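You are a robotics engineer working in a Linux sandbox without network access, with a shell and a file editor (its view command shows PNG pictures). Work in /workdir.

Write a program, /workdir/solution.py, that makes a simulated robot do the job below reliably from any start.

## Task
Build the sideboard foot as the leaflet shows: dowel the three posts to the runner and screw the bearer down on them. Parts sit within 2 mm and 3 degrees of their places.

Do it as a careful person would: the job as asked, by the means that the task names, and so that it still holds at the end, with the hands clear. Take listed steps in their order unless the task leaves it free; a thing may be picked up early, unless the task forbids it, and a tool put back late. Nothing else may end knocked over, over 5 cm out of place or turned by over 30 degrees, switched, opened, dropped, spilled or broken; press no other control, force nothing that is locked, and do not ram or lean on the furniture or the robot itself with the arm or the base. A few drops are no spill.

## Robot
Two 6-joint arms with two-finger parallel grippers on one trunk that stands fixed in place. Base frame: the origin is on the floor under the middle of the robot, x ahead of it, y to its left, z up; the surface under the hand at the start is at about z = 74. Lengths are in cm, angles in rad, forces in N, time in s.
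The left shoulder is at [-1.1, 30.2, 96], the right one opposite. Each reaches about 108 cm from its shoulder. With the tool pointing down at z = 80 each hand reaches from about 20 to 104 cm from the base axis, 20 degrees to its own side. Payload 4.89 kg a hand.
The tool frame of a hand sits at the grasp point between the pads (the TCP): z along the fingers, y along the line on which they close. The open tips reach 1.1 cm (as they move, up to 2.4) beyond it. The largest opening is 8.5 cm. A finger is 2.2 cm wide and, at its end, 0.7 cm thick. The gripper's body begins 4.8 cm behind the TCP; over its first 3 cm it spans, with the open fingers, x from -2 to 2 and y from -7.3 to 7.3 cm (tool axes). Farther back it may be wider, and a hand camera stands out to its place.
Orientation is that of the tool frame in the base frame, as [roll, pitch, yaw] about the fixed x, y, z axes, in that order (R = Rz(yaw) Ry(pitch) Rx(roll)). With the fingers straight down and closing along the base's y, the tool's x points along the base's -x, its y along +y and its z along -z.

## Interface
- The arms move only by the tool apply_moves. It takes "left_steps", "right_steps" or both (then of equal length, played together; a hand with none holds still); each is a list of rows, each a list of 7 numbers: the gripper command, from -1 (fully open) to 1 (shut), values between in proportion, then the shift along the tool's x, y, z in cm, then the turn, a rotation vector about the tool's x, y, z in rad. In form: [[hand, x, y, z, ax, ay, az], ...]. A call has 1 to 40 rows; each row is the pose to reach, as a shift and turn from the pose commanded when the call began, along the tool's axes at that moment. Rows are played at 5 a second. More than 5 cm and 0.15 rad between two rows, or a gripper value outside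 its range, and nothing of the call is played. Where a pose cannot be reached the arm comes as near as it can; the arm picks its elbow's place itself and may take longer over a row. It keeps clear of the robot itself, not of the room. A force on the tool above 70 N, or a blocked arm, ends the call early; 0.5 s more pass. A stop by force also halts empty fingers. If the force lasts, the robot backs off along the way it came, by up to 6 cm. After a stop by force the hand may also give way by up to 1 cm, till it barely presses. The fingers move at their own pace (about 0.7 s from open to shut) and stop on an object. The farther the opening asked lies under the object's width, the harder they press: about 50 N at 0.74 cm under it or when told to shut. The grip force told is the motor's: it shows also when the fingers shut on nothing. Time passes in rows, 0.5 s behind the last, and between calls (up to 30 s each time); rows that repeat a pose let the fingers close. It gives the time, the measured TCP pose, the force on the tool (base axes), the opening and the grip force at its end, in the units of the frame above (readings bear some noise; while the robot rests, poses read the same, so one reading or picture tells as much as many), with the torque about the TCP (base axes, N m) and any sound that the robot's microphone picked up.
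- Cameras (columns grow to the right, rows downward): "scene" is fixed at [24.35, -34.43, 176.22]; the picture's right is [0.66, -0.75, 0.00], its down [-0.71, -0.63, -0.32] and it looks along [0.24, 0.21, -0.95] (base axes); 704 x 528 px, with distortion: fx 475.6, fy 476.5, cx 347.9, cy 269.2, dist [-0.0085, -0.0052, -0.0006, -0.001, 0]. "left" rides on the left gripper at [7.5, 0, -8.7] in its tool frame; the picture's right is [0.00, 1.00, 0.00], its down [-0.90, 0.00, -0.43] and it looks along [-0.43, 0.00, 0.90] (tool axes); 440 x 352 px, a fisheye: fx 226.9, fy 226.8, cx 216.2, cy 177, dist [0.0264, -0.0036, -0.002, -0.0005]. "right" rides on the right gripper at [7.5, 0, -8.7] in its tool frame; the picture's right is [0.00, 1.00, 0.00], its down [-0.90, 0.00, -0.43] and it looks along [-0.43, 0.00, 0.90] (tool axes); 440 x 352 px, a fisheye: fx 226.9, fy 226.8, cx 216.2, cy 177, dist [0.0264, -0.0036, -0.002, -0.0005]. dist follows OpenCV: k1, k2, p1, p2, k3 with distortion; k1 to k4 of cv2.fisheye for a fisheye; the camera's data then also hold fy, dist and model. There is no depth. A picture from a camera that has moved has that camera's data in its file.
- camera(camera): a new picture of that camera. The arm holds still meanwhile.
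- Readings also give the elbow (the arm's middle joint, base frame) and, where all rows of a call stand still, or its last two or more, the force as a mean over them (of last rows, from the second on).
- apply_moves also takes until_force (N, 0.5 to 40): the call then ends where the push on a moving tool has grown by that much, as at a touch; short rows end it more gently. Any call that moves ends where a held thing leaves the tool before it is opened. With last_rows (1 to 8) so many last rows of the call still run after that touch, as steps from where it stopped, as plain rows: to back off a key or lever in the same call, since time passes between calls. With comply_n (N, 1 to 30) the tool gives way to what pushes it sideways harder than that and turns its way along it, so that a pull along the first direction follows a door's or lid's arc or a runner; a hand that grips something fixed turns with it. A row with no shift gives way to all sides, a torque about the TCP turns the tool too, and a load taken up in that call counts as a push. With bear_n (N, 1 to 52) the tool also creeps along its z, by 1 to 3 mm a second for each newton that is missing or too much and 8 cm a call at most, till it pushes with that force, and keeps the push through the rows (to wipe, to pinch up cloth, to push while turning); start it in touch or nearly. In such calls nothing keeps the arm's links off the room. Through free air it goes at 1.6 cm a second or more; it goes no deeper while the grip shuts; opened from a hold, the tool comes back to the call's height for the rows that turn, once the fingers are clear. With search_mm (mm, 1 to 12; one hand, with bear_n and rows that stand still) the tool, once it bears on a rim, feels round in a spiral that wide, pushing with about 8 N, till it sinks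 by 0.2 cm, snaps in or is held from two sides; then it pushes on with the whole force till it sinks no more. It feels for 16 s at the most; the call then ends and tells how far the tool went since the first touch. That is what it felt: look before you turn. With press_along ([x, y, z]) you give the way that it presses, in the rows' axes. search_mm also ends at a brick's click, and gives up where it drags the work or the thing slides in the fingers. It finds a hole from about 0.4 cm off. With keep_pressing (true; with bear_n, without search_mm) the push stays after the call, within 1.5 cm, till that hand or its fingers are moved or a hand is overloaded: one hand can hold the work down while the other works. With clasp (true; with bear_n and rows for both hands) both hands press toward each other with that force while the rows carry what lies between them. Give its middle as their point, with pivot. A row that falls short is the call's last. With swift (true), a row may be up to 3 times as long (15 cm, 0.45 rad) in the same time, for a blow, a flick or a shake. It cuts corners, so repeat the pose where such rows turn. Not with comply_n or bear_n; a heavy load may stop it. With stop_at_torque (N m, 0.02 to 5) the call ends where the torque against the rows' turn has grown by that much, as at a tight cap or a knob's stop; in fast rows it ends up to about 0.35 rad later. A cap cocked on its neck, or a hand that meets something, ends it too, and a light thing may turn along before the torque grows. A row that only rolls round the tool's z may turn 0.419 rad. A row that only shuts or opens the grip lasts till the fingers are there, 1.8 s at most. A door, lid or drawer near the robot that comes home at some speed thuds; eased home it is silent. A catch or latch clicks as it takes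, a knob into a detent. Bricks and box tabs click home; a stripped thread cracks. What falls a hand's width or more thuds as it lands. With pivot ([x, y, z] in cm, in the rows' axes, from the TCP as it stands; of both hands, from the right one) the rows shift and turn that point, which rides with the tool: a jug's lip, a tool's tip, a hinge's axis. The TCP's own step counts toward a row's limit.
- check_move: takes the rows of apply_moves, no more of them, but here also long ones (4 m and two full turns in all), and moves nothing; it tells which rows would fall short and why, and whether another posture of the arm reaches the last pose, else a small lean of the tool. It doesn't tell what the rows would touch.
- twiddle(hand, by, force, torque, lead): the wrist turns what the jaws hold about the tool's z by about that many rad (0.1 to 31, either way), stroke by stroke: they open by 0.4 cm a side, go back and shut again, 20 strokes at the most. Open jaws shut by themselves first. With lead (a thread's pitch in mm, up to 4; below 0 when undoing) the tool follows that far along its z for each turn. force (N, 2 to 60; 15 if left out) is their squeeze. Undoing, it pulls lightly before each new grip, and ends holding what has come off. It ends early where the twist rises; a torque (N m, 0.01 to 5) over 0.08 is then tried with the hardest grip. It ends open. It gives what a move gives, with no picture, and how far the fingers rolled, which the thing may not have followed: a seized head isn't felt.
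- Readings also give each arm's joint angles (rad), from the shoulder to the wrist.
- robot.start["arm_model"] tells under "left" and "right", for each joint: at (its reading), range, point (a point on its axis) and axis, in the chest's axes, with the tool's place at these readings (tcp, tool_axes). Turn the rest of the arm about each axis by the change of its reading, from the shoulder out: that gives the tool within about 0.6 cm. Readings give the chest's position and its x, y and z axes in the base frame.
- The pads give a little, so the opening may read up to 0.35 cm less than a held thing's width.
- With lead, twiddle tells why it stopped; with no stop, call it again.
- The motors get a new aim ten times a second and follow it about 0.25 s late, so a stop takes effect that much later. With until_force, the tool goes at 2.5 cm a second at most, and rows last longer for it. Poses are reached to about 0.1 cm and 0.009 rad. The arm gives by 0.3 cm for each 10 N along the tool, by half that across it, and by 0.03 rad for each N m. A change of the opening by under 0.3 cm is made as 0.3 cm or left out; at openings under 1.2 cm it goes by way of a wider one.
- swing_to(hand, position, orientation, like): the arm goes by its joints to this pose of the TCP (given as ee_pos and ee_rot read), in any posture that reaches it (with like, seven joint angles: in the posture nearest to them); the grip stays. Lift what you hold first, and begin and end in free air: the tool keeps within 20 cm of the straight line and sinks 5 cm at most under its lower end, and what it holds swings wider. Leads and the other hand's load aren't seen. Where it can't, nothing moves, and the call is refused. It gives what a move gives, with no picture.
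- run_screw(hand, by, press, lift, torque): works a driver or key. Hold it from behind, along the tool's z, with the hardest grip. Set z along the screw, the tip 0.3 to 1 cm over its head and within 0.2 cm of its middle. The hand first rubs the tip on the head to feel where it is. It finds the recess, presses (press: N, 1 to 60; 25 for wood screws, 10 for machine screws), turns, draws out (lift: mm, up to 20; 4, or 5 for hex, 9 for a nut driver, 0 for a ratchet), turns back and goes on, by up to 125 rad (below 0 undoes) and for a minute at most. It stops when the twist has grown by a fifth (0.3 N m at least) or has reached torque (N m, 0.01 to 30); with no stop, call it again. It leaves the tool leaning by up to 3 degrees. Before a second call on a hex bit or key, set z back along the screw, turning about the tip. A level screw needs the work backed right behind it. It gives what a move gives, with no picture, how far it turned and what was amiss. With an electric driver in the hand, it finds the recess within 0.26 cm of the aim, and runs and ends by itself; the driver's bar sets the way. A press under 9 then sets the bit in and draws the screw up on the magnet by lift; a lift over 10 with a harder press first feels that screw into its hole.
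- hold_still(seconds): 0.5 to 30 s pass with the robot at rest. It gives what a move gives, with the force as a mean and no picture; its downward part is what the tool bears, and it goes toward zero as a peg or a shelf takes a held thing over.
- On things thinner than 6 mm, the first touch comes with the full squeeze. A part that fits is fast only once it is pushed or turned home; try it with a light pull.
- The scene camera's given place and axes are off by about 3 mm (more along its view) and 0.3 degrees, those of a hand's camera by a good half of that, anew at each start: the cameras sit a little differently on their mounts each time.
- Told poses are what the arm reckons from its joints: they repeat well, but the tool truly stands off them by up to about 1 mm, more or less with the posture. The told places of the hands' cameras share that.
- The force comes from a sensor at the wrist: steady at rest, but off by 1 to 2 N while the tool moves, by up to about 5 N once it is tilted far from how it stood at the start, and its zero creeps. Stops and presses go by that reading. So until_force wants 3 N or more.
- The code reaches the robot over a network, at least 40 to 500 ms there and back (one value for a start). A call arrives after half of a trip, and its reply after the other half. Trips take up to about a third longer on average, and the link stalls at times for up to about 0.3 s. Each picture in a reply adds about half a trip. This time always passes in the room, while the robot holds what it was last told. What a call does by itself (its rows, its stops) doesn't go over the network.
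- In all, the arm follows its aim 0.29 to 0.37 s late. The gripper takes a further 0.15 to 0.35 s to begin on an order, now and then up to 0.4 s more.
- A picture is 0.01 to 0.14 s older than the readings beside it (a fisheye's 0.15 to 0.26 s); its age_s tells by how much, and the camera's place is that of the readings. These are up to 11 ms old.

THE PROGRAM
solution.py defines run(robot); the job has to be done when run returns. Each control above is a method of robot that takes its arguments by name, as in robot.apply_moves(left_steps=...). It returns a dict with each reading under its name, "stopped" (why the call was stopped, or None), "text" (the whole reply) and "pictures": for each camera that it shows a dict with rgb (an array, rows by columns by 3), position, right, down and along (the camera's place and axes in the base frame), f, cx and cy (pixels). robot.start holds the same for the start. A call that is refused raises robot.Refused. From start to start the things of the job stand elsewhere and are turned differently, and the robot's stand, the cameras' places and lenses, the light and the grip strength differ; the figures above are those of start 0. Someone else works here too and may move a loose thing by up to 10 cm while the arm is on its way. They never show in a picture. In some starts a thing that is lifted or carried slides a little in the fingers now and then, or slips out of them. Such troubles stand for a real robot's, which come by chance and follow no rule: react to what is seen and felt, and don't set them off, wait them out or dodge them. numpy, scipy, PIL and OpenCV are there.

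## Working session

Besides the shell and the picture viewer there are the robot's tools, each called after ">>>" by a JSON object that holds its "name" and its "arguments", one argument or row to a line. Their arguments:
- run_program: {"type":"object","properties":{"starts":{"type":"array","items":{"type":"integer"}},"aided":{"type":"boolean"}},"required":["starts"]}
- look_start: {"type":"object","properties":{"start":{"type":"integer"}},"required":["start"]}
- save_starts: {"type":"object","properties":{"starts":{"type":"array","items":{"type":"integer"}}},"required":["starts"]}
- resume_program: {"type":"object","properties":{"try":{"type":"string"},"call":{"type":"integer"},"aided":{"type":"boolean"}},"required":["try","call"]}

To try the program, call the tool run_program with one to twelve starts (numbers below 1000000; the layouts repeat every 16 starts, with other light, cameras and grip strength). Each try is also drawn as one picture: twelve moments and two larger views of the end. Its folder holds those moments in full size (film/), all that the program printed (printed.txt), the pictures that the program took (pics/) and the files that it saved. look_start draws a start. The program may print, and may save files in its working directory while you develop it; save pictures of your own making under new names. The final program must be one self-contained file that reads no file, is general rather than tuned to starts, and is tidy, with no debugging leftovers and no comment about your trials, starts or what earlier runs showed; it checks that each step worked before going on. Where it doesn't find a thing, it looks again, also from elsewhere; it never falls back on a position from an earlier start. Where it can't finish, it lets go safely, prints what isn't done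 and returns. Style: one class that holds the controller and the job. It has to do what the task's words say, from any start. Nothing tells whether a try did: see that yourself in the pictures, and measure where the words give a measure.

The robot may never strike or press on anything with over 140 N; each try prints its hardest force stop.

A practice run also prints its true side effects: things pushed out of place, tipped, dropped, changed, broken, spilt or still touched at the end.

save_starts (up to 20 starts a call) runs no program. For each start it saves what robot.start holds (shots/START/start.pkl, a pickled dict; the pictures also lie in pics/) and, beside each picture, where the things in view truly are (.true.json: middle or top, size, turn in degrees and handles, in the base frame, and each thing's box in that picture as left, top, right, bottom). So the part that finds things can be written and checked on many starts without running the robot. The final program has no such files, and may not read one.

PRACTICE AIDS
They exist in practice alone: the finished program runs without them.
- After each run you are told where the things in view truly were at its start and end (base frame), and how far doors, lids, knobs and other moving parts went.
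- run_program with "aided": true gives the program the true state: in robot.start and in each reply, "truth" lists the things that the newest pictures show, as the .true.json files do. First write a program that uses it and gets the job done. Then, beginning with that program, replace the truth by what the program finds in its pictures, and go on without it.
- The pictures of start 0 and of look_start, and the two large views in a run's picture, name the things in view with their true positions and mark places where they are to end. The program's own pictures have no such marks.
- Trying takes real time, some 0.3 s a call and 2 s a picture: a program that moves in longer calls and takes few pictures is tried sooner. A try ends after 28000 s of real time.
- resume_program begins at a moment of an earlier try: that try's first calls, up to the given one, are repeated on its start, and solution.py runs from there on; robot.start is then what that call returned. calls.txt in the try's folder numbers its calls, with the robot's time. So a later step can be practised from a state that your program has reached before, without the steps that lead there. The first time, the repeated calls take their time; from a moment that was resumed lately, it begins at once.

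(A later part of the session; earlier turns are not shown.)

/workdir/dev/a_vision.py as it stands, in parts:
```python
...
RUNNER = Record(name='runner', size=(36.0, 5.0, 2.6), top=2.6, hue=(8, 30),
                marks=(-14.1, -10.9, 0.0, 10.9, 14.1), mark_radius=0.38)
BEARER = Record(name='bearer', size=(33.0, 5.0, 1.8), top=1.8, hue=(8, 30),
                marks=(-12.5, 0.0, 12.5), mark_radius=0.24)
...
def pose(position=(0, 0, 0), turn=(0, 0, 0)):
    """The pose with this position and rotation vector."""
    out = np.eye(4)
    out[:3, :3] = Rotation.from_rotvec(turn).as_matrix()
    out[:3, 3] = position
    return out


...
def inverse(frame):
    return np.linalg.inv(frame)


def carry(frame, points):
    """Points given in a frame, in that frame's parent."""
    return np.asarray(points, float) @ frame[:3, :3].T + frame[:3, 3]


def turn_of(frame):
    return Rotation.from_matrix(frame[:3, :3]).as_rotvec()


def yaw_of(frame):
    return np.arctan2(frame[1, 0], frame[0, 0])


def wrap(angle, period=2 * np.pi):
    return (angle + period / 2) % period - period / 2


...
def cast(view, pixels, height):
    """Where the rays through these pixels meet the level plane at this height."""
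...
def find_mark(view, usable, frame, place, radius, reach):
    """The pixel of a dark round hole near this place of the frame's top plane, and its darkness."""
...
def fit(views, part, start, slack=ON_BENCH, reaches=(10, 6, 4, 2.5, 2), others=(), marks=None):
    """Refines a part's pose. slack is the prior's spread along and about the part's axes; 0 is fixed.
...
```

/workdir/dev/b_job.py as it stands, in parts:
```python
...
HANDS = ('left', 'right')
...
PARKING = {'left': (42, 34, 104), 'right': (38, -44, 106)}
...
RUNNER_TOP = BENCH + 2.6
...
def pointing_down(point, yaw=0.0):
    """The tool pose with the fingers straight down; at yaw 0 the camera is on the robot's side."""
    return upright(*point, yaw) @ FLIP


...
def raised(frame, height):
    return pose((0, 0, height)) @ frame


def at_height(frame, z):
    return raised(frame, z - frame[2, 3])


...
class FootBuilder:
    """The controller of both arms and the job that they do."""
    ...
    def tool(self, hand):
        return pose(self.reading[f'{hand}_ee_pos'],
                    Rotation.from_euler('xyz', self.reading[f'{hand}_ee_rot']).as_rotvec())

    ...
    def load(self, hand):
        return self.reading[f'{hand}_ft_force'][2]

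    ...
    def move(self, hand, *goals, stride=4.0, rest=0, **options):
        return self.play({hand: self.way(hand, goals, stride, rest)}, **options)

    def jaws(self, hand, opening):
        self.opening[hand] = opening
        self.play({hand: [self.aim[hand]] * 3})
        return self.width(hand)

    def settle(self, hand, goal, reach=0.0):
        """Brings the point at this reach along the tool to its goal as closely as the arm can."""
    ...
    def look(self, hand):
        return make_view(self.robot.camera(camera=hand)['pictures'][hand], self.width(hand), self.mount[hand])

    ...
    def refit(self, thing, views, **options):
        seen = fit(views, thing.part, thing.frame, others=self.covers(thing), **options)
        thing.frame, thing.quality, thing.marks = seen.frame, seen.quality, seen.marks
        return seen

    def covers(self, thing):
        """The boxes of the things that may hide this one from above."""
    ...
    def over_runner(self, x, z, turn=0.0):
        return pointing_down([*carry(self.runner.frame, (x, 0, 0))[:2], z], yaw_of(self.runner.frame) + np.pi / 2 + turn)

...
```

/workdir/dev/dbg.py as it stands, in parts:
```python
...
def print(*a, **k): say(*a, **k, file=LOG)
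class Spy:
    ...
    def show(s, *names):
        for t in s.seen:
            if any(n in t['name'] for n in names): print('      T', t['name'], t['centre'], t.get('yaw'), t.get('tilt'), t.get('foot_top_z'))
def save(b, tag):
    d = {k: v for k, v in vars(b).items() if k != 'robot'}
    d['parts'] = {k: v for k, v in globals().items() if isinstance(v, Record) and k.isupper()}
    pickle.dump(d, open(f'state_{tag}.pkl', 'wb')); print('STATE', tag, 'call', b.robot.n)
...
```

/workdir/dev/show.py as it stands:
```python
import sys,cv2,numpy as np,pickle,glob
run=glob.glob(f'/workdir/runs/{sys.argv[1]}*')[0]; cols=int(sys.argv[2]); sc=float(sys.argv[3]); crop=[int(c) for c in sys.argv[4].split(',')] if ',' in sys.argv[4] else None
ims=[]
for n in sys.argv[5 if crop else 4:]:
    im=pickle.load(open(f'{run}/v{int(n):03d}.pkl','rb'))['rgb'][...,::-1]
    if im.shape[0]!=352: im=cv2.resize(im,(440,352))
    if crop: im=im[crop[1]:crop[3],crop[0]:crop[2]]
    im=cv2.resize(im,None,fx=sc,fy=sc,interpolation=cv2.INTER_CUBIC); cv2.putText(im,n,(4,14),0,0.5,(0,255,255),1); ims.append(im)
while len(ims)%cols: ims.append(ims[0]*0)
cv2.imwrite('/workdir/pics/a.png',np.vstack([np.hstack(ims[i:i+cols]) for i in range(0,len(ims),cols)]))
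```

View /workdir/pics/a.png

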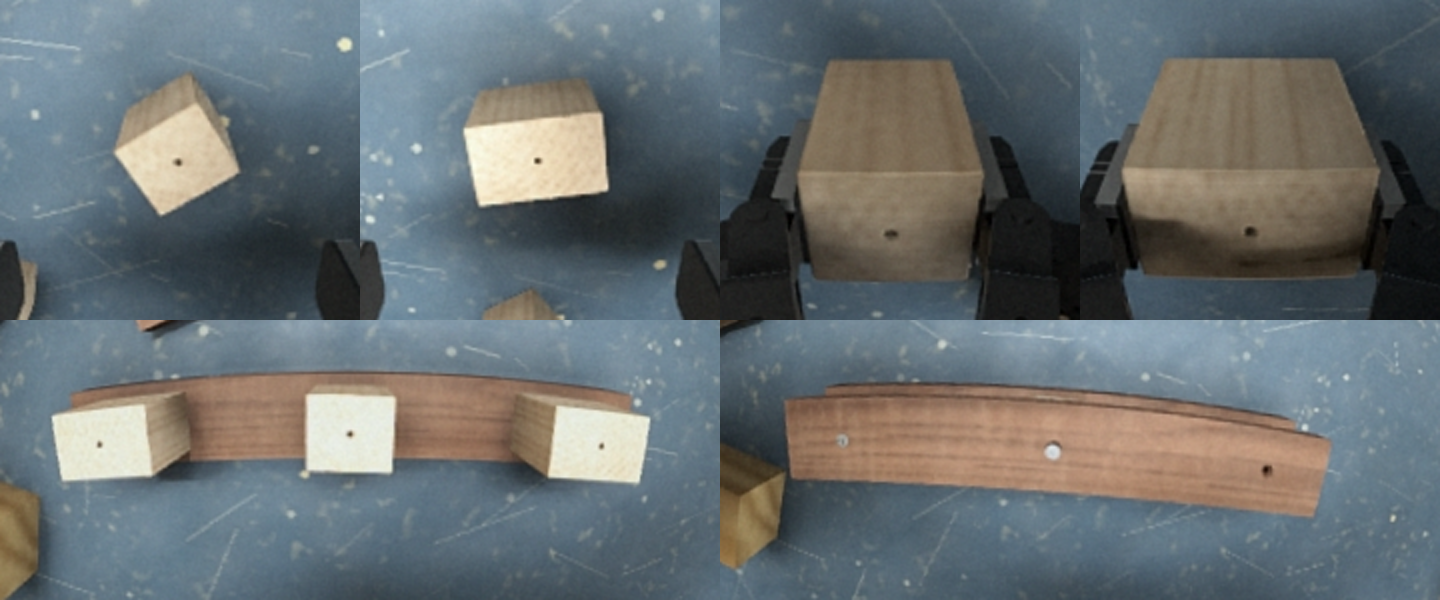

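```bash
cd /workdir; cat > dev/e7.py <<'E'
def run(robot):
    r = Spy(robot); b = FootBuilder(r); load(b, '/workdir/runs/009_start5/state_e.pkl', 323)
    b.aim = {h: b.tool(h) for h in HANDS}; R = 'right'; reach = 18.97
    def screw(**kw):
        b.reading = r.run_screw(hand=R, **kw); b.aim[R] = b.tool(R); print(b.reading['right_ee_rot'], b.reading['right_ft_torque'])
    def side():
        b.move(R, at_height(b.aim[R], 108)); b.move(R, pointing_down([40, -36, 108]))
        T = b.over_runner(0, 86) @ pose((6, 0, 0)) @ pose(turn=(0, -0.6, 0))
        b.move('left', at_height(T, 100), T, rest=2); v = b.look('left'); r.show('foot', 'screw')
        for p in b.posts:
            s = fit([v], p.part, p.frame, (.3, .3, 0, 0, 0, .3), reaches=(3, 3, 2, 2), others=[(BEARER.size, b.bearer.frame)], marks=())
            print(p.part.name, s.quality, s.sought, np.degrees(wrap(yaw_of(s.frame) - yaw_of(b.runner.frame), np.pi)))
        b.move('left', at_height(T, 100), pointing_down(PARKING['left']))
    side()
    for slot, x in zip(b.screw_slots, (12.5, -12.5, 0)):
        def above(): return pointing_down([*carry(b.stand.frame, (*slot, 0))[:2], 78.75 + reach + .5])
        b.move(R, at_height(b.aim[R], 108)); b.move(R, at_height(above(), 108)); b.move(R, raised(above(), 3) @ pose((-4, 0, 0)), rest=2)
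        b.refit(b.stand, [b.look(R)], reaches=(4, 3, 2)); print('stand', b.stand.quality)
        b.move(R, above(), stride=2, rest=1); b.settle(R, above(), reach)
        screw(by=6, press=5, lift=20)
        b.move(R, raised(b.aim[R], 3), stride=.5)
        b.move(R, at_height(b.aim[R], 110), stride=2); b.move(R, pointing_down([*carry(b.bearer.frame, (x, 0, 0))[:2], 110]) @ pose((-5, 0, 0)), rest=2)
        v = b.look(R); px, dark = find_mark(v, v.usable, b.bearer.frame, np.array([x, 0, .8]), .24, 1.5); p = cast(v, px, 84.3); print(p, dark, carry(inverse(b.bearer.frame), p))
        over = pointing_down([*p[:2], 84.4 + reach + 4.1 + .5])
        b.move(R, over, stride=2, rest=1); b.settle(R, over, reach + 4); save(b, f'x{x}')
        screw(by=125, press=30, lift=15); b.look(R); r.show('screw', 'foot')
        side()
    save(b, 'f')
E
cat dev/a_vision.py dev/b_job.py dev/dbg.py dev/e7.py > solution.py
```

```text
(no output)
```

>>> {"name": "resume_program", "arguments": {
  "try": "009_start5",
  "call": 323,
  "aided": true
}}

```text
start 5: the program ran to its end; ended at 874 s after 62 calls; force stops 0; side effects: foot drivers power is still touched; picture: runs/014_start5/film.png
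truly, at the start (base frame, cm): foot runner middle [49.8, -6.0, 75.3], turned -94.0 degrees; wide post middle [42.8, 24.5, 77.0], turned 179.0 degrees; narrow post middle [56.9, 23.7, 77.0], turned -178.0 degrees; wide post middle [67.6, 11.7, 77.0], turned 158.0 degrees; foot bearer middle [37.3, -2.6, 74.9], turned -79.0 degrees; wooden dowel middle [33.8, -32.1, 77.8], turned -85.0 degrees; wooden dowel middle [34.1, -35.1, 77.8], turned -85.0 degrees; wood screw middle [34.4, -38.1, 76.6], turned -85.0 degrees; wooden dowel middle [34.6, -41.1, 77.8], turned -85.0 degrees; wood screw middle [36.9, -31.9, 76.6], turned -85.0 degrees; wooden dowel middle [37.1, -34.9, 77.8], turned -85.0 degrees; wooden dowel middle [37.3, -37.8, 77.8], turned -85.0 degrees; wood screw middle [37.6, -40.8, 76.6], turned -85.0 degrees; cross screwdriver middle [50.3, -44.4, 84.1], turned -114.0 degrees; electric cross screwdriver middle [53.7, -36.7, 89.9], turned -114.0 degrees; way bar (green end pushed in: it drives in; red: o middle [53.3, -36.5, 84.8], slid to 0.5 (shut -0.5, open 0.5)
truly, at the end (base frame, cm): foot runner middle [49.6, -6.0, 75.3], turned -95.0 degrees; wide post middle [50.6, 6.5, 79.6], turned 164.0 degrees; narrow post middle [49.6, -6.0, 79.6], turned -30.0 degrees; wide post middle [48.6, -18.4, 79.6], turned -97.0 degrees; foot bearer middle [49.6, -6.0, 83.5], turned -95.0 degrees; electric cross screwdriver middle [40.1, -36.1, 104.3], turned -180.0 degrees; way bar (green end pushed in: it drives in; red: o middle [40.1, -35.6, 99.3], slid to 0.5 (shut -0.5, open 0.5); electric cross screwdriver shaft middle [40.0, -36.1, 93.9], turned to -15358.2 degrees (shut 0.0, open 360.0); cross screwdriver middle [50.4, -44.4, 84.1], turned -114.0 degrees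; striped model door middle [48.7, 42.5, 79.5], turned -90.0 degrees; striped model door middle [52.2, 42.5, 79.5], turned -90.0 degrees; wide back panel middle [55.7, 42.5, 79.5], turned -90.0 degrees; narrow back panel middle [59.2, 42.5, 79.5], turned -90.0 degrees; screw stand middle [35.9, -36.4, 75.9], turned -85.0 degrees; tool block middle [52.0, -40.6, 77.5], turned -114.0 degrees; narrow back panel middle [62.7, 42.5, 79.5], turned -90.0 degrees
truly, parts that move: way bar (green end pushed in: it drives in; red: o slides from -5 (shut) to 5 (open) mm: 5 at the start, 5 to 5 on the way, 5 at the end; electric cross screwdriver shaft turns from 0 (shut) to 360 (open) degrees: -0 at the start, -15358.2 to -0 on the way, -15358.2 at the end
```

```bash
cd /workdir; grep -v "_mean\|cross screw\|screw stand\|leaflet\|shaft\| r  \[\|settle\|r side\|turned: 0\|| stopped" runs/014_start5/log.txt | cut -c1-200
```

```text
#326 t526 l side [43.67 -5.45 85.89] F [-0.4  2.3 -4.2] w 7.52 g 0 
#327 pic l side
      T foot runner [49.6, -6.0, 75.3] -95.0 180 [74.0, 76.6]
      T foot bearer [49.6, -6.0, 83.5] -94.0 180 [82.6, 84.4]
narrow post 1.0 46 -0.2272805095092309
wide post 0.9594594594594594 74 0.2357308710110406
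wide post 0.9733333333333334 75 -0.41191718297874574
#328 t530 l side [ 41.97  33.96 104.01] F [ 0.3  0.5 -1.2] w 7.52 g 0 
#332 pic r 
stand 1.0
#334 t617 r screw [ 36.89 -31.83  99.5 ] F [ 0.7  0.5 -2.6] w 4.19 g 46 
[3.136, 0.004, 1.988] [-0.05, 0.11, -0.02]
#338 pic r 
[ 48.61 -18.44  84.3 ] 0.34369146823883057 [12.51 -0.14  0.8 ]
STATE x12.5 call 340
#341 t660 r screw [ 48.5  -18.42 103.23] F [ 0.8 -0.5 -4.7] w 4.19 g 45 the driver has come to a stand: the screw is home, or wants a harder push
[-3.141, 0.007, -3.112] [0.07, 0.13, 0.02]
#342 pic r 
      T foot runner [49.6, -6.0, 75.3] -95.0 180 [74.0, 76.6]
      T foot bearer [49.6, -6.0, 83.5] -94.0 180 [82.6, 84.4]
      T wood screw [34.4, -38.0, 76.6] -86.0 0 [74.5, 78.8]
      T wood screw [37.6, -40.7, 76.6] -86.0 0 [74.5, 78.8]
#345 t667 l side [43.63 -5.48 85.98] F [-0.1  2.6 -3.5] w 7.52 g 0 
#346 pic l side
      T foot runner [49.6, -6.0, 75.3] -95.0 180 [74.0, 76.6]
      T foot bearer [49.6, -6.0, 83.5] -94.0 180 [82.6, 84.4]
      T wood screw [34.4, -38.0, 76.6] -86.0 0 [74.5, 78.8]
      T wood screw [37.6, -40.7, 76.6] -86.0 0 [74.5, 78.8]
narrow post 1.0 46 -4.410735865094269
wide post 0.958904109589041 73 0.12941765394967733
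wide post 0.972972972972973 74 -0.49057585567811546
#347 t671 l side [ 42.    33.97 104.  ] F [ 0.   0.3 -0.9] w 7.52 g 0 
#351 pic r 
stand 0.8333333333333334
#353 t721 r screw [ 34.56 -38.11  99.47] F [ 0.5  0.2 -3.3] w 4.19 g 45 
[3.124, 0.002, 1.995] [-0.04, 0.1, -0.02]
#357 pic r 
[50.58  6.55 84.3 ] 0.3150690793991089 [-12.57   0.02   0.8 ]
STATE x-12.5 call 358
#359 t769 r screw [ 50.4    6.42 103.23] F [ 1.8 -0.3 -3.7] w 4.19 g 45 the driver has come to a stand: the screw is home, or wants a harder push
[3.14, 0.012, -3.118] [0.05, 0.25, -0.01]
#360 pic r 
      T foot runner [49.6, -6.0, 75.3] -95.0 180 [74.0, 76.6]
      T foot bearer [49.6, -6.0, 83.5] -95.0 180 [82.6, 84.4]
      T wood screw [37.8, -40.8, 76.6] -85.0 0 [74.5, 78.8]
#363 t777 l side [43.63 -5.5  85.95] F [-0.3  2.  -4. ] w 7.52 g 0 
#364 pic l side
      T foot runner [49.6, -6.0, 75.3] -95.0 180 [74.0, 76.6]
      T foot bearer [49.6, -6.0, 83.5] -95.0 180 [82.6, 84.4]
      T wood screw [37.8, -40.8, 76.6] -85.0 0 [74.5, 78.8]
narrow post 1.0 46 -4.0649782332721385
wide post 0.9324324324324325 74 0.2629470262579679
wide post 0.9864864864864865 74 -0.719873600888825
#365 t781 l side [ 41.99  33.96 104.04] F [ 0.7  0.3 -1.9] w 7.52 g 0 
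#369 pic r 
stand 1.0
#373 t819 r screw [ 37.74 -40.76  99.53] F [ 1.2  0.5 -3.2] w 4.19 g 46 
[3.14, 0.003, 3.141] [-0.06, 0.2, -0.02]
#377 pic r 
[49.59 -5.97 84.3 ] 0.3591969311237335 [-0.   -0.06  0.8 ]
STATE x0 call 378
#379 t863 r screw [ 49.43  -6.07 103.24] F [ 0.7 -0.1 -3.1] w 4.19 g 46 the driver has come to a stand: the screw is home, or wants a harder push
[3.136, 0.012, -3.119] [0.01, 0.11, -0.01]
#380 pic r 
      T foot runner [49.6, -6.0, 75.3] -95.0 180 [74.0, 76.6]
      T foot bearer [49.6, -6.0, 83.5] -95.0 180 [82.6, 84.4]
#383 t870 l side [43.6  -5.58 85.97] F [ 0.1  2.4 -4.2] w 7.52 g 0 
#384 pic l side
      T foot runner [49.6, -6.0, 75.3] -95.0 180 [74.0, 76.6]
      T foot bearer [49.6, -6.0, 83.5] -95.0 180 [82.6, 84.4]
narrow post 0.391304347826087 46 2.7231463421516997
wide post 0.9594594594594594 74 0.03462812712871983
wide post 0.9864864864864865 74 -0.542380044979545
#385 t874 l side [ 41.99  33.93 104.01] F [ 0.4  0.5 -1.5] w 7.52 g 0 
STATE f call 385
```

```bash
cd /workdir; python3 dev/show.py 014 2 1.6 20,60,420,260 327 346 364 384
```

```text
(no output)
```

View /workdir/pics/a.png

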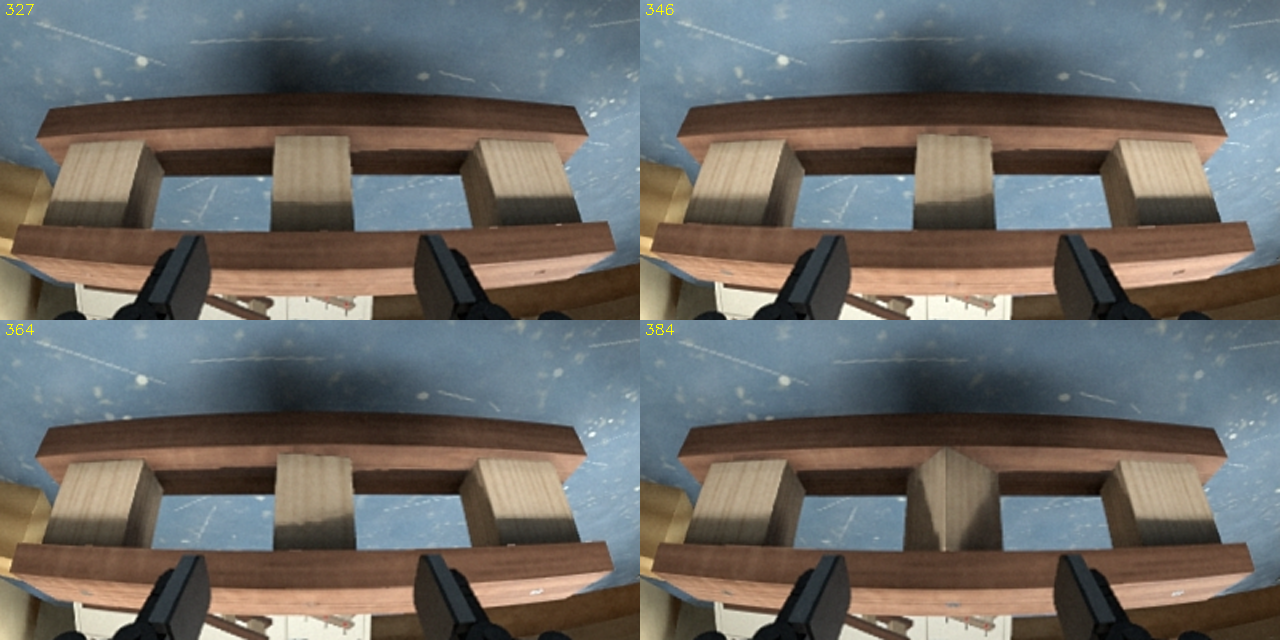

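```bash
cd /workdir; cat > dev/e8.py <<'E'
def run(robot):
    r = Spy(robot); r.last = robot.start; b = FootBuilder(r)
    b.move('right', pointing_down([45, -45, 108])); b.move('left', pointing_down([45, 0, 100]))
    first = True
    for x, y, a in product((42, 46, 50), (-18, -1), (-13, 18)):
        out = []
        for phi in (15, 22, 30):
            G = pointing_down([x, y, 79.4], np.radians(a)) @ pose(turn=(0, -np.radians(90 - phi), 0))
            rows = [inverse(b.aim['left']) @ T for T in (raised(G @ pose((0, 0, -5)), 8), G @ pose((0, 0, -5)), G)]
            res = robot.check_move(left_steps=[[-1, *T[:3, 3].tolist(), *turn_of(T).tolist()] for T in rows])
            if first: print(res); first = False
            out.append(res['text'][:260])
        print(x, y, a, *out, sep='\n   ')
E
cat dev/a_vision.py dev/b_job.py dev/dbg.py dev/e8.py > solution.py
```

```text
(no output)
```

>>> {"name": "run_program", "arguments": {
  "starts": [5],
  "aided": true
}}

```text
start 5: the program ran to its end; ended at 6 s after 38 calls; force stops 0; side effects: none; picture: runs/015_start5/film.png
truly, at the start (base frame, cm): foot runner middle [49.8, -6.0, 75.3], turned -94.0 degrees; wide post middle [42.8, 24.5, 77.0], turned 179.0 degrees; narrow post middle [56.9, 23.7, 77.0], turned -178.0 degrees; wide post middle [67.6, 11.7, 77.0], turned 158.0 degrees; foot bearer middle [37.3, -2.6, 74.9], turned -79.0 degrees; wooden dowel middle [33.8, -32.1, 77.8], turned -85.0 degrees; wooden dowel middle [34.1, -35.1, 77.8], turned -85.0 degrees; wood screw middle [34.4, -38.1, 76.6], turned -85.0 degrees; wooden dowel middle [34.6, -41.1, 77.8], turned -85.0 degrees; wood screw middle [36.9, -31.9, 76.6], turned -85.0 degrees; wooden dowel middle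 [37.1, -34.9, 77.8], turned -85.0 degrees; wooden dowel middle [37.3, -37.8, 77.8], turned -85.0 degrees; wood screw middle [37.6, -40.8, 76.6], turned -85.0 degrees; cross screwdriver middle [50.3, -44.4, 84.1], turned -114.0 degrees; electric cross screwdriver middle [53.7, -36.7, 89.9], turned -114.0 degrees; way bar (green end pushed in: it drives in; red: o middle [53.3, -36.5, 84.8], slid to 0.5 (shut -0.5, open 0.5)
truly, at the end (base frame, cm): foot runner middle [49.8, -6.0, 75.3], turned -94.0 degrees; wide post middle [42.8, 24.5, 77.0], turned 179.0 degrees; narrow post middle [56.9, 23.7, 77.0], turned -178.0 degrees; wide post middle [67.6, 11.7, 77.0], turned 158.0 degrees; foot bearer middle [37.3, -2.6, 74.9], turned -79.0 degrees; wooden dowel middle [33.8, -32.1, 77.8], turned -85.0 degrees; wooden dowel middle [34.1, -35.1, 77.8], turned -85.0 degrees; wood screw middle [34.4, -38.1, 76.6], turned -85.0 degrees; wooden dowel middle [34.6, -41.1, 77.8], turned -85.0 degrees; wood screw middle [36.9, -31.9, 76.6], turned -85.0 degrees; wooden dowel middle [37.1, -34.9, 77.8], turned -85.0 degrees; wooden dowel middle [37.3, -37.8, 77.8], turned -85.0 degrees; wood screw middle [37.6, -40.8, 76.6], turned -85.0 degrees; electric cross screwdriver middle [53.7, -36.7, 89.9], turned -114.0 degrees; cross screwdriver middle [50.3, -44.4, 84.1], turned -114.0 degrees; way bar (green end pushed in: it drives in; red: o middle [53.3, -36.5, 84.8], slid to 0.5 (shut -0.5, open 0.5)
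truly, parts that move: way bar (green end pushed in: it drives in; red: o slides from -5 (shut) to 5 (open) mm: 5 at the start, 5 to 5 on the way, 5 at the end
```

```bash
cd /workdir; cut -c1-250 runs/015_start5/log.txt | tr '\n' ' ' | sed 's/   */ /g' | cut -c1-5000
```

```text
#1 t1 r [ 44.97 -45.06 108. ] F [0.9 0.6 0.1] w 8.51 g 0 #2 t3 l [ 45.02 0.02 100.02] F [-0.4 -0.1 -0.6] w 8.51 g 0 {'stopped': None, 'text': "left hand would fall short: row 1, 2, 3 (row 1: the arm would meet the robot's body; short by 0.3 cm and 0.017 rad; no clear posture reaches the last pose from here; it does with the tool turned by [-0.14, 0.035, -0.506] ra 42 -18 -13 left hand would fall short: row 1, 2, 3 (row 1: the arm would meet the robot's body; short by 0.3 cm and 0.017 rad; no clear posture reaches the last pose from here; it does with the tool turned by [-0.14, 0.035, -0.506] rad about the base axes) left hand would fall short: row 2, 3 (row 2: the arm would meet the robot's body; short by 4.4 cm and 0.0 rad; no clear posture reaches the last pose from here; it does with the tool turned by [0.052, 0.262, 0.0] rad about the base axes) left hand would fall short: row 3 (row 3: the arm would meet the robot's body; short by 4.2 cm and 0.0 rad; no clear posture reaches the last pose from here; it does with the tool turned by [-0.052, 0.209, -0.157] rad about the base axes) 42 -18 18 left hand would fall short: row 1, 2, 3 (row 1: the arm would meet the robot's body; short by 6.1 cm and 0.332 rad; no clear posture reaches the last pose from here; it does with the tool turned by [-0.209, 0.314, -0.349] rad about the base axes) left hand would fall short: row 1, 2, 3 (row 1: the arm would meet the other arm; short by 4.8 cm and 0.244 rad; no clear posture reaches the last pose from here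; it does with the tool turned by [-0.244, 0.314, -0.349] rad about the base axes) left hand would fall short: row 1, 2, 3 (row 1: the arm would meet the other arm; short by 3.1 cm and 0.14 rad; no clear posture reaches the last pose from here; it does with the tool turned by [-0.14, 0.14, -0.157] rad about the base axes) 42 -1 -13 left hand would fall short: row 2, 3 (row 2: the arm would meet the robot's body; short by 8.2 cm and 0.017 rad; no clear posture reaches the last pose from here; it does with the tool turned by [-0.14, 0.035, -0.506] rad about the base axes) left hand would fall short: row 2, 3 (row 2: the arm would meet the robot's body; short by 4.9 cm and 0.0 rad; no clear posture reaches the last pose from here; it does with the tool turned by [0.052, 0.262, 0.0] rad about the base axes) left hand would fall short: row 2, 3 (row 2: the arm would meet the robot's body; short by 0.4 cm and 0.0 rad; no clear posture reaches the last pose from here; it does with the tool turned by [-0.052, 0.209, -0.157] rad about the base axes) 42 -1 18 left hand would fall short: row 1, 2, 3 (row 1: the arm would meet the robot's body; short by 2.8 cm and 0.279 rad; no clear posture reaches the last pose from here; it does with the tool turned by [-0.087, 0.244, 0.0] rad about the base axes) left hand would fall short: row 1, 2, 3 (row 1: the arm would meet the robot's body; short by 1.8 cm and 0.175 rad; no clear posture reaches the last pose from here; it does with the tool turned by [-0.122, 0.157, -0.175] rad about the base axes) left hand would fall short: row 1, 2 (row 1: the arm would meet the robot's body; short by 0.5 cm and 0.035 rad; another posture of the arm reaches the last pose) 46 -18 -13 left hand would fall short: row 2, 3 (row 2: the arm would meet the robot's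 body; short by 8.1 cm and 0.017 rad; another posture of the arm reaches the last pose) left hand would fall short: row 2, 3 (row 2: the arm would meet the robot's body; short by 4.4 cm and 0.0 rad; another posture of the arm reaches the last pose) every row is in reach 46 -18 18 left hand would fall short: row 1, 2, 3 (row 1: the arm would meet the robot's body; short by 5.4 cm and 0.314 rad; no clear posture reaches the last pose from here; it does with the tool turned by [-0.122, -0.035, -0.506] rad about the base axes) left hand would fall short: row 1, 2, 3 (row 1: the arm would meet the robot's body; short by 3.7 cm and 0.209 rad; no clear posture reaches the last pose from here; it does with the tool turned by [-0.122, 0.157, -0.175] rad about the base axes) left hand would fall short: row 1, 2, 3 (row 1: the arm would meet the robot's body; short by 1.7 cm and 0.087 rad; no clear posture reaches the last pose from here; it does with the tool turned by [-0.122, -0.035, -0.227] rad about the base axes) 46 -1 -13 left hand would fall short: row 2, 3 (row 2: the arm would meet the robot's body; short by 8.1 cm and 0.017 rad; another posture of the arm reaches the last pose) left hand would fall short: row 2, 3 (row 2: the arm would meet the robot's body; short by 4.7 cm and 0.0 rad; another posture of the arm reaches the last pose) left hand would fall short: row 3 (row 3: the arm would meet the robot's body; short by 4.9 cm and 0.0 rad; another posture of the arm reaches the last pose) 46 -1 18 left hand would fall short: row 1, 2, 3 (row 1: the arm would meet the robot's body; short by 2.2 cm and 0.244 rad; no clear posture reaches the last 
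```

```bash
cd /workdir; cat > dev/e8.py <<'E'
def run(robot):
    r = Spy(robot); r.last = robot.start; b = FootBuilder(r)
    b.move('right', pointing_down([50, -55, 110])); b.move('left', pointing_down([48, -5, 100]))
    print(robot.start['arm_model']['left'])
    for y in (-18, -9, -1):
        print('y', y, ' cols x=43,46,49,52,55')
        for a in (-40, -25, -13, 0, 10, 18):
            out = []
            for x in (43, 46, 49, 52, 55):
                best = '--'
                for phi in (20, 26, 32, 38, 44, 50):
                    G = lambda p, back: pointing_down([x, y, 79.2], np.radians(a)) @ pose(turn=(0, -np.radians(90 - p), 0)) @ pose((0, 0, -back))
                    rows = [inverse(b.aim['left']) @ T for T in (raised(G(phi + 25, 7), 2), G(phi + 8, 6), G(phi, 3), G(phi, 1))]
                    res = robot.check_move(left_steps=[[-1, *T[:3, 3].tolist(), *turn_of(T).tolist()] for T in rows])
                    if 'every row' in res['text']: best = phi; break
                out.append(best)
            print('  heading', a, *out)
E
cat dev/a_vision.py dev/b_job.py dev/dbg.py dev/e8.py > solution.py
```

```text
(no output)
```

>>> {"name": "run_program", "arguments": {
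  "starts": [5],
  "aided": true
}}

```text
start 5: the program ran to its end; ended at 22 s after 200 calls; force stops 0; side effects: none; picture: runs/016_start5/film.png
truly, at the start (base frame, cm): foot runner middle [49.8, -6.0, 75.3], turned -94.0 degrees; wide post middle [42.8, 24.5, 77.0], turned 179.0 degrees; narrow post middle [56.9, 23.7, 77.0], turned -178.0 degrees; wide post middle [67.6, 11.7, 77.0], turned 158.0 degrees; foot bearer middle [37.3, -2.6, 74.9], turned -79.0 degrees; wooden dowel middle [33.8, -32.1, 77.8], turned -85.0 degrees; wooden dowel middle [34.1, -35.1, 77.8], turned -85.0 degrees; wood screw middle [34.4, -38.1, 76.6], turned -85.0 degrees; wooden dowel middle [34.6, -41.1, 77.8], turned -85.0 degrees; wood screw middle [36.9, -31.9, 76.6], turned -85.0 degrees; wooden dowel middle [37.1, -34.9, 77.8], turned -85.0 degrees; wooden dowel middle [37.3, -37.8, 77.8], turned -85.0 degrees; wood screw middle [37.6, -40.8, 76.6], turned -85.0 degrees; cross screwdriver middle [50.3, -44.4, 84.1], turned -114.0 degrees; electric cross screwdriver middle [53.7, -36.7, 89.9], turned -114.0 degrees; way bar (green end pushed in: it drives in; red: o middle [53.3, -36.5, 84.8], slid to 0.5 (shut -0.5, open 0.5)
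truly, at the end (base frame, cm): foot runner middle [49.8, -6.0, 75.3], turned -94.0 degrees; wide post middle [42.8, 24.5, 77.0], turned 179.0 degrees; narrow post middle [56.9, 23.7, 77.0], turned -178.0 degrees; wide post middle [67.6, 11.7, 77.0], turned 158.0 degrees; foot bearer middle [37.3, -2.6, 74.9], turned -79.0 degrees; wooden dowel middle [33.8, -32.1, 77.8], turned -85.0 degrees; wooden dowel middle [34.1, -35.1, 77.8], turned -85.0 degrees; wood screw middle [34.4, -38.1, 76.6], turned -85.0 degrees; wooden dowel middle [34.6, -41.1, 77.8], turned -85.0 degrees; wood screw middle [36.9, -31.9, 76.6], turned -85.0 degrees; wooden dowel middle [37.1, -34.9, 77.8], turned -85.0 degrees; wooden dowel middle [37.3, -37.8, 77.8], turned -85.0 degrees; wood screw middle [37.6, -40.8, 76.6], turned -85.0 degrees; cross screwdriver middle [50.3, -44.4, 84.1], turned -114.0 degrees; electric cross screwdriver middle [53.7, -36.7, 89.9], turned -114.0 degrees; way bar (green end pushed in: it drives in; red: o middle [53.3, -36.5, 84.8], slid to 0.5 (shut -0.5, open 0.5)
truly, parts that move: way bar (green end pushed in: it drives in; red: o slides from -5 (shut) to 5 (open) mm: 5 at the start, 5 to 5 on the way, 5 at the end
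```

```bash
cd /workdir; cut -c1-1500 runs/016_start5/log.txt; python3 - <<'E'
import sys; sys.path.insert(0,'/workdir/dev')
exec(open('/workdir/dev/tlib.py').read())
for s in range(16):
    for f in glob.glob(f'shots/{s}/pics/*.true.json'):
        j=json.load(open(f)); j=j['things'] if isinstance(j,dict) else j
        t=[t for t in j if t['name']=='foot runner']
        if t: print(s,t[0]['centre'][:2],t[0]['yaw']+90,end=' | '); break
E
```

```text
#1 t1 r  [ 49.95 -55.07 110.  ] F [0.5 1.2 0. ] w 8.51 g 0 
#2 t3 l  [47.99 -5.04 99.99] F [-0.2  0.  -0.7] w 8.51 g 0 
{'at': [0.47944, 0.34418, 0.0, 1.31807, 1.6619, 1.57097, 0.47979], 'range': [[-2.96706, 2.96706], [-1.65806, 1.95477], [0.0, 0.0], [0.03491, 2.86234], [-1.15192, 4.76475], [-2.96706, 2.96706], [-3.05433, 3.05433]], 'point': [[6.0, 42.0, 0.0], [-0.36, 29.76, 0.0], [-0.36, 29.76, 0.0], [18.4, 34.76, 40.01], [53.04, 16.76, 36.42], [47.18, 5.49, 36.42], [56.05, 0.88, 26.42]], 'axis': [[0.0, 0.0, -1.0], [0.4612, 0.8873, 0.0], [0.0, 0.0, 0.0], [0.4612, 0.8873, 0.0], [-0.4612, -0.8873, 0.0], [0.8873, -0.4612, -0.0004], [0.0003, -0.0003, 1.0]], 'slides': [False, False, False, False, False, False, False], 'tcp': [56.05, 0.89, 12.21], 'tool_axes': [[-1.0, -0.0004, 0.0003], [-0.0004, 1.0, 0.0003], [-0.0003, 0.0003, -1.0]]}
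y -18  cols x=43,46,49,52,55
  heading -40 26 20 20 20 20
  heading -25 38 26 20 20 20
  heading -13 38 32 26 20 20
  heading 0 32 32 26 20 20
  heading 10 50 38 32 26 26
  heading 18 50 44 38 32 32
y -9  cols x=43,46,49,52,55
  heading -40 32 20 20 20 20
  heading -25 38 32 20 20 20
  heading -13 38 32 26 20 20
  heading 0 32 32 26 20 20
  heading 10 32 32 26 20 20
  heading 18 32 32 32 32 32
y -1  cols x=43,46,49,52,55
  heading -40 32 20 20 20 20
  heading -25 38 32 20 20 20
  heading -13 38 32 26 20 20
  heading 0 38 32 32 20 20
  heading 10 32 32 26 20 20
  heading 18 32 32 26 26 20
0 [54.1, -9.4] 8.0 | 1 [52.6, -7.9] 16.0 | 2 [54.4, -9.3] 12.0 | 3 [43.1, -3.6] -2.0 | 4 [46.2, -6.7] -13.0 | 5 [49.8, -6.0] -4.0 | 6 [49.5, -1.3] 3.0 | 7 [47.6, -8.2] 15.0 | 8 [47.9, -4.4] 1.0 | 9 [42.9, -5.2] 0.0 | 10 [47.8, -1.4] -1.0 | 11 [43.6, -7.1] 1.0 | 12 [56.1, -17.6] -10.0 | 13 [54.6, -14.4] 18.0 | 14 [44.9, -7.3] 3.0 | 15 [50.9, -6.4] -2.0 | 
```

```bash
cd /workdir; cat > dev/e9.py <<'E'
def run(robot):
    r = Spy(robot); b = FootBuilder(r); load(b, '/workdir/runs/009_start5/state_e.pkl', 323)
    b.aim = {h: b.tool(h) for h in HANDS}; R = 'right'; reach = 18.97
    def screw(**kw):
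        b.reading = r.run_screw(hand=R, **kw); b.aim[R] = b.tool(R); print(b.reading['right_ee_rot'], b.reading['right_ft_torque'], 'left', b.reading['left_ee_pos'], b.reading['left_ee_rot'], b.reading['left_ft_force'], b.reading['left_ft_torque'], b.reading['left_width'])
    def side():
        T = b.over_runner(0, 86) @ pose((6, 0, 0)) @ pose(turn=(0, -0.6, 0))
        b.move('left', T, rest=2); v = b.look('left'); r.show('foot', 'screw')
        ru = fit([v], RUNNER, b.runner.frame, reaches=(3, 3, 2, 2), others=b.covers(b.runner), marks=()); print('runner', ru.quality, ru.frame[:2, 3], np.degrees(yaw_of(ru.frame)))
        for p in b.posts:
            s = fit([v], p.part, p.frame, (.3, .3, 0, 0, 0, .3), reaches=(3, 3, 2, 2), others=[(BEARER.size, b.bearer.frame)], marks=())
            print(p.part.name, s.quality, s.sought, np.degrees(wrap(yaw_of(s.frame) - yaw_of(ru.frame), np.pi)))
    def grip(pitch, back=0):
        z = RUNNER_TOP + 0.35 + 1.1 * np.cos(pitch)
        depth = min(1.5, ((82.6 - z) * np.cos(pitch) - 2.25) / np.sin(pitch) - 2.5)
        return b.over_runner(0, z) @ pose((-depth, 0, 0)) @ pose(turn=(0, pitch - np.pi / 2, 0)) @ pose((0, 0, -2.2 - back))
    b.move(R, at_height(b.aim[R], 108)); b.move(R, pointing_down([40, -38, 108]))
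    b.opening['left'] = 6.5
    b.move('left', b.over_runner(0, 100) @ pose((6, 0, 0))); side()
    ph = np.radians(38)
    b.move('left', grip(ph, 5), rest=2); b.look('left'); b.move('left', grip(ph), stride=.5, until_force=6); b.settle('left', grip(ph), 1.0); b.look('left'); b.jaws('left', 0); b.look('left'); b.robot.camera(camera='scene')
    print(b.reading['left_ee_rot'], b.reading['left_ft_torque'])
    for slot, x in zip(b.screw_slots, (12.5, -12.5, 0)):
        def above(): return pointing_down([*carry(b.stand.frame, (*slot, 0))[:2], 78.75 + reach + .5])
        b.move(R, at_height(b.aim[R], 108)); b.move(R, at_height(above(), 108)); b.move(R, raised(above(), 3) @ pose((-4, 0, 0)), rest=2)
        b.refit(b.stand, [b.look(R)], reaches=(4, 3, 2)); print('stand', b.stand.quality)
        b.move(R, above(), stride=2, rest=1); b.settle(R, above(), reach)
        screw(by=6, press=5, lift=20)
        b.move(R, raised(b.aim[R], 3), stride=.5)
        b.move(R, at_height(b.aim[R], 110), stride=2); b.move(R, pointing_down([*carry(b.bearer.frame, (x, 0, 0))[:2], 110]) @ pose((-5, 0, 0)), rest=2)
        v = b.look(R); px, dark = find_mark(v, v.usable, b.bearer.frame, np.array([x, 0, .8]), .24, 1.5); p = cast(v, px, 84.3); print(p, dark, carry(inverse(b.bearer.frame), p))
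        over = pointing_down([*p[:2], 84.4 + reach + 4.1 + .5])
        b.move(R, over, stride=2, rest=1); b.settle(R, over, reach + 4); save(b, f'x{x}')
        screw(by=125, press=35, lift=15); b.look('left'); r.show('screw', 'foot')
    b.move(R, at_height(b.aim[R], 108)); b.move(R, pointing_down([40, -38, 108]))
    b.jaws('left', 6.5); b.move('left', grip(ph, 5), stride=1); side()
    save(b, 'f')
E
cat dev/a_vision.py dev/b_job.py dev/dbg.py dev/e9.py > solution.py
```

```text
(no output)
```

>>> {"name": "resume_program", "arguments": {
  "try": "009_start5",
  "call": 323,
  "aided": true
}}

```text
start 5: the program ran to its end; ended at 947 s after 59 calls; force stops 0; side effects: foot drivers power is still touched; picture: runs/017_start5/film.png
truly, at the start (base frame, cm): foot runner middle [49.8, -6.0, 75.3], turned -94.0 degrees; wide post middle [42.8, 24.5, 77.0], turned 179.0 degrees; narrow post middle [56.9, 23.7, 77.0], turned -178.0 degrees; wide post middle [67.6, 11.7, 77.0], turned 158.0 degrees; foot bearer middle [37.3, -2.6, 74.9], turned -79.0 degrees; wooden dowel middle [33.8, -32.1, 77.8], turned -85.0 degrees; wooden dowel middle [34.1, -35.1, 77.8], turned -85.0 degrees; wood screw middle [34.4, -38.1, 76.6], turned -85.0 degrees; wooden dowel middle [34.6, -41.1, 77.8], turned -85.0 degrees; wood screw middle [36.9, -31.9, 76.6], turned -85.0 degrees; wooden dowel middle [37.1, -34.9, 77.8], turned -85.0 degrees; wooden dowel middle [37.3, -37.8, 77.8], turned -85.0 degrees; wood screw middle [37.6, -40.8, 76.6], turned -85.0 degrees; cross screwdriver middle [50.3, -44.4, 84.1], turned -114.0 degrees; electric cross screwdriver middle [53.7, -36.7, 89.9], turned -114.0 degrees; way bar (green end pushed in: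 it drives in; red: o middle [53.3, -36.5, 84.8], slid to 0.5 (shut -0.5, open 0.5)
truly, at the end (base frame, cm): foot runner middle [48.8, -5.9, 75.3], turned -94.0 degrees; wide post middle [49.8, 6.5, 79.6], turned -60.0 degrees; narrow post middle [48.8, -5.9, 79.6], turned -146.0 degrees; wide post middle [47.8, -18.4, 79.6], turned -89.0 degrees; foot bearer middle [49.5, -6.1, 83.5], turned -94.0 degrees; wood screw middle [40.0, -39.0, 74.3], turned -168.0 degrees; wood screw middle [35.6, -37.0, 78.2], turned -128.0 degrees; electric cross screwdriver middle [40.0, -38.1, 104.3], turned 180.0 degrees; way bar (green end pushed in: it drives in; red: o middle [39.9, -37.6, 99.2], slid to 0.5 (shut -0.5, open 0.5); electric cross screwdriver shaft middle [39.9, -38.1, 93.9], turned to -10712.0 degrees (shut 0.0, open 360.0); cross screwdriver middle [50.4, -44.4, 84.1], turned -114.0 degrees; screw stand middle [35.7, -36.4, 75.9], turned -85.0 degrees; tool block middle [52.0, -40.6, 77.5], turned -114.0 degrees; foot leaflet middle [84.1, -22.3, 87.3], turned -97.0 degrees
truly, parts that move: way bar (green end pushed in: it drives in; red: o slides from -5 (shut) to 5 (open) mm: 5 at the start, 5 to 5 on the way, 5 at the end; electric cross screwdriver shaft turns from 0 (shut) to 360 (open) degrees: -0 at the start, -10712 to -0 on the way, -10712 at the end
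```

```bash
cd /workdir; grep -v "_mean\|cross screw\|screw stand\|leaflet\|shaft\| r  \[\|r settle\|r side\|turned: 0\|| stopped\|pic r" runs/017_start5/log.txt | cut -c1-200
```

```text
#326 t525 l  [43.62 -5.53 99.91] F [ 0.1  0.6 -1.7] w 6.53 g 0 
#327 t527 l side [43.66 -5.43 85.95] F [-0.5  2.1 -3.4] w 6.53 g 0 
#328 pic l side
      T foot runner [49.6, -6.0, 75.3] -95.0 180 [74.0, 76.6]
      T foot bearer [49.6, -6.0, 83.5] -94.0 180 [82.6, 84.4]
runner 1.0 [49.68 -6.03] -94.38172636559297
narrow post 1.0 46 -2.264431214857309
wide post 0.9594594594594594 74 -0.14979004690142622
wide post 0.9868421052631579 76 -0.41682977359876344
#329 t529 l  [43.95 -5.51 82.21] F [-0.8  2.7 -5.4] w 6.53 g 0 
#330 pic l 
#331 t532 l  [47.93 -5.85 79.08] F [-1.4  3.2 -5.1] w 6.53 g 0 
#332 pic l 
#333 t534 l jaws [47.92 -5.85 79.08] F [-1.7  3.1 -5.3] w 3.99 g 46 
#334 pic l 
#335 pic s 
[3.137, 0.906, 3.056] [-0.29, -0.75, -0.35]
stand 1.0
#342 t588 r screw [ 36.92 -31.76  99.7 ] F [ 1.  -0.7 -3.7] w 4.19 g 45 
[-3.136, 0.0, 1.986] [0.08, 0.16, 0.0] left [47.91, -5.85, 79.11] [3.136, 0.909, 3.06] [-0.7, 3.3, -4.9] [-0.3, -0.71, -0.38] 3.99
[ 48.61 -18.37  84.3 ] 0.32771939039230347 [12.44 -0.14  0.8 ]
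STATE x12.5 call 347
#348 t673 r screw [ 48.42 -18.63 105.92] F [ 0.4 -0.3 -3.1] w 4.19 g 45 the bit has found no recess
[3.14, 0.002, 3.14] [0.06, 0.07, -0.01] left [47.91, -5.85, 79.12] [3.136, 0.908, 3.058] [-0.5, 2.5, -3.9] [-0.15, -0.64, -0.43] 3.99
#349 pic l 
      T foot runner [49.2, -6.0, 75.3] -94.0 180 [74.0, 76.6]
      T foot bearer [49.6, -6.1, 83.5] -95.0 180 [82.6, 84.4]
      T wood screw [34.3, -38.0, 76.6] -86.0 0 [74.5, 78.8]
stand 0.824
#355 t721 r screw [ 34.34 -38.1   99.7 ] F [ 0.9 -0.1 -3. ] w 4.19 g 46 
[3.142, 0.002, 1.991] [0.02, 0.14, -0.04] left [47.91, -5.85, 79.12] [3.137, 0.909, 3.062] [-2.8, 4.4, -3.6] [-0.32, -0.59, -0.41] 3.99
[50.8   6.45 84.3 ] 0.3386422097682953 [-12.48   0.24   0.8 ]
STATE x-12.5 call 360
#361 t805 r screw [ 50.48   6.14 105.88] F [ 0.4 -0.4 -2.6] w 4.19 g 46 the bit has found no recess
[3.136, 0.003, -3.14] [0.07, 0.07, -0.01] left [47.9, -5.84, 79.14] [3.14, 0.909, 3.061] [0.6, 2.8, -2.3] [-0.3, -0.63, -0.43] 3.99
#362 pic l 
      T foot runner [49.0, -5.9, 75.3] -95.0 180 [74.0, 76.6]
      T foot bearer [49.6, -6.1, 83.5] -95.0 180 [82.6, 84.4]
      T wood screw [35.6, -37.0, 78.2] -128.0 87 [77.6, 78.7]
      T wood screw [37.6, -40.8, 76.6] -85.0 0 [74.5, 78.8]
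stand 1.0
#368 t854 r screw [ 37.67 -40.9   99.73] F [ 1.2  0.2 -3.2] w 4.19 g 45 
[3.141, -0.002, 1.993] [-0.05, 0.21, -0.03] left [47.9, -5.86, 79.11] [3.138, 0.909, 3.06] [0.6, 3.3, -4.8] [-0.34, -0.72, -0.5] 3.99
[49.54 -6.05 84.3 ] 0.3446945548057556 [ 0.08 -0.11  0.8 ]
STATE x0 call 374
#375 t937 r screw [ 49.29  -6.27 105.9 ] F [ 0.1 -0.2 -2. ] w 4.19 g 46 the bit has found no recess
[3.14, 0.005, -3.14] [0.03, 0.02, 0.0] left [47.91, -5.86, 79.09] [3.141, 0.911, 3.065] [0.4, 3.1, -5.5] [-0.47, -0.76, -0.37] 3.99
#376 pic l 
      T foot runner [48.8, -5.9, 75.3] -95.0 180 [74.0, 76.6]
      T foot bearer [49.5, -6.1, 83.5] -94.0 180 [82.6, 84.4]
      T wood screw [40.0, -39.0, 74.3] -168.0 87 [73.7, 74.9]
      T wood screw [35.6, -37.0, 78.2] -128.0 87 [77.6, 78.7]
#379 t943 l jaws [47.9  -5.86 79.09] F [ 0.   3.5 -5.7] w 6.53 g 0 
#380 t945 l  [44.01 -5.47 82.12] F [ 0.3  2.9 -5.9] w 6.53 g 0 
#381 t947 l side [43.69 -5.48 85.9 ] F [-0.3  2.7 -4.7] w 6.53 g 0 
#382 pic l side
      T foot runner [48.8, -5.9, 75.3] -94.0 180 [74.0, 76.6]
      T foot bearer [49.5, -6.1, 83.5] -94.0 180 [82.6, 84.4]
      T wood screw [40.0, -39.0, 74.3] -168.0 87 [73.7, 74.9]
      T wood screw [35.6, -37.0, 78.2] -128.0 87 [77.6, 78.7]
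runner 0.46987951807228917 [49.76 -6.06] -94.60248782945422
narrow post 1.0 49 0.8612693459604996
wide post 0.18421052631578946 76 2.2353182240926963
wide post 0.30666666666666664 75 -5.107917295568102
STATE f call 382
```

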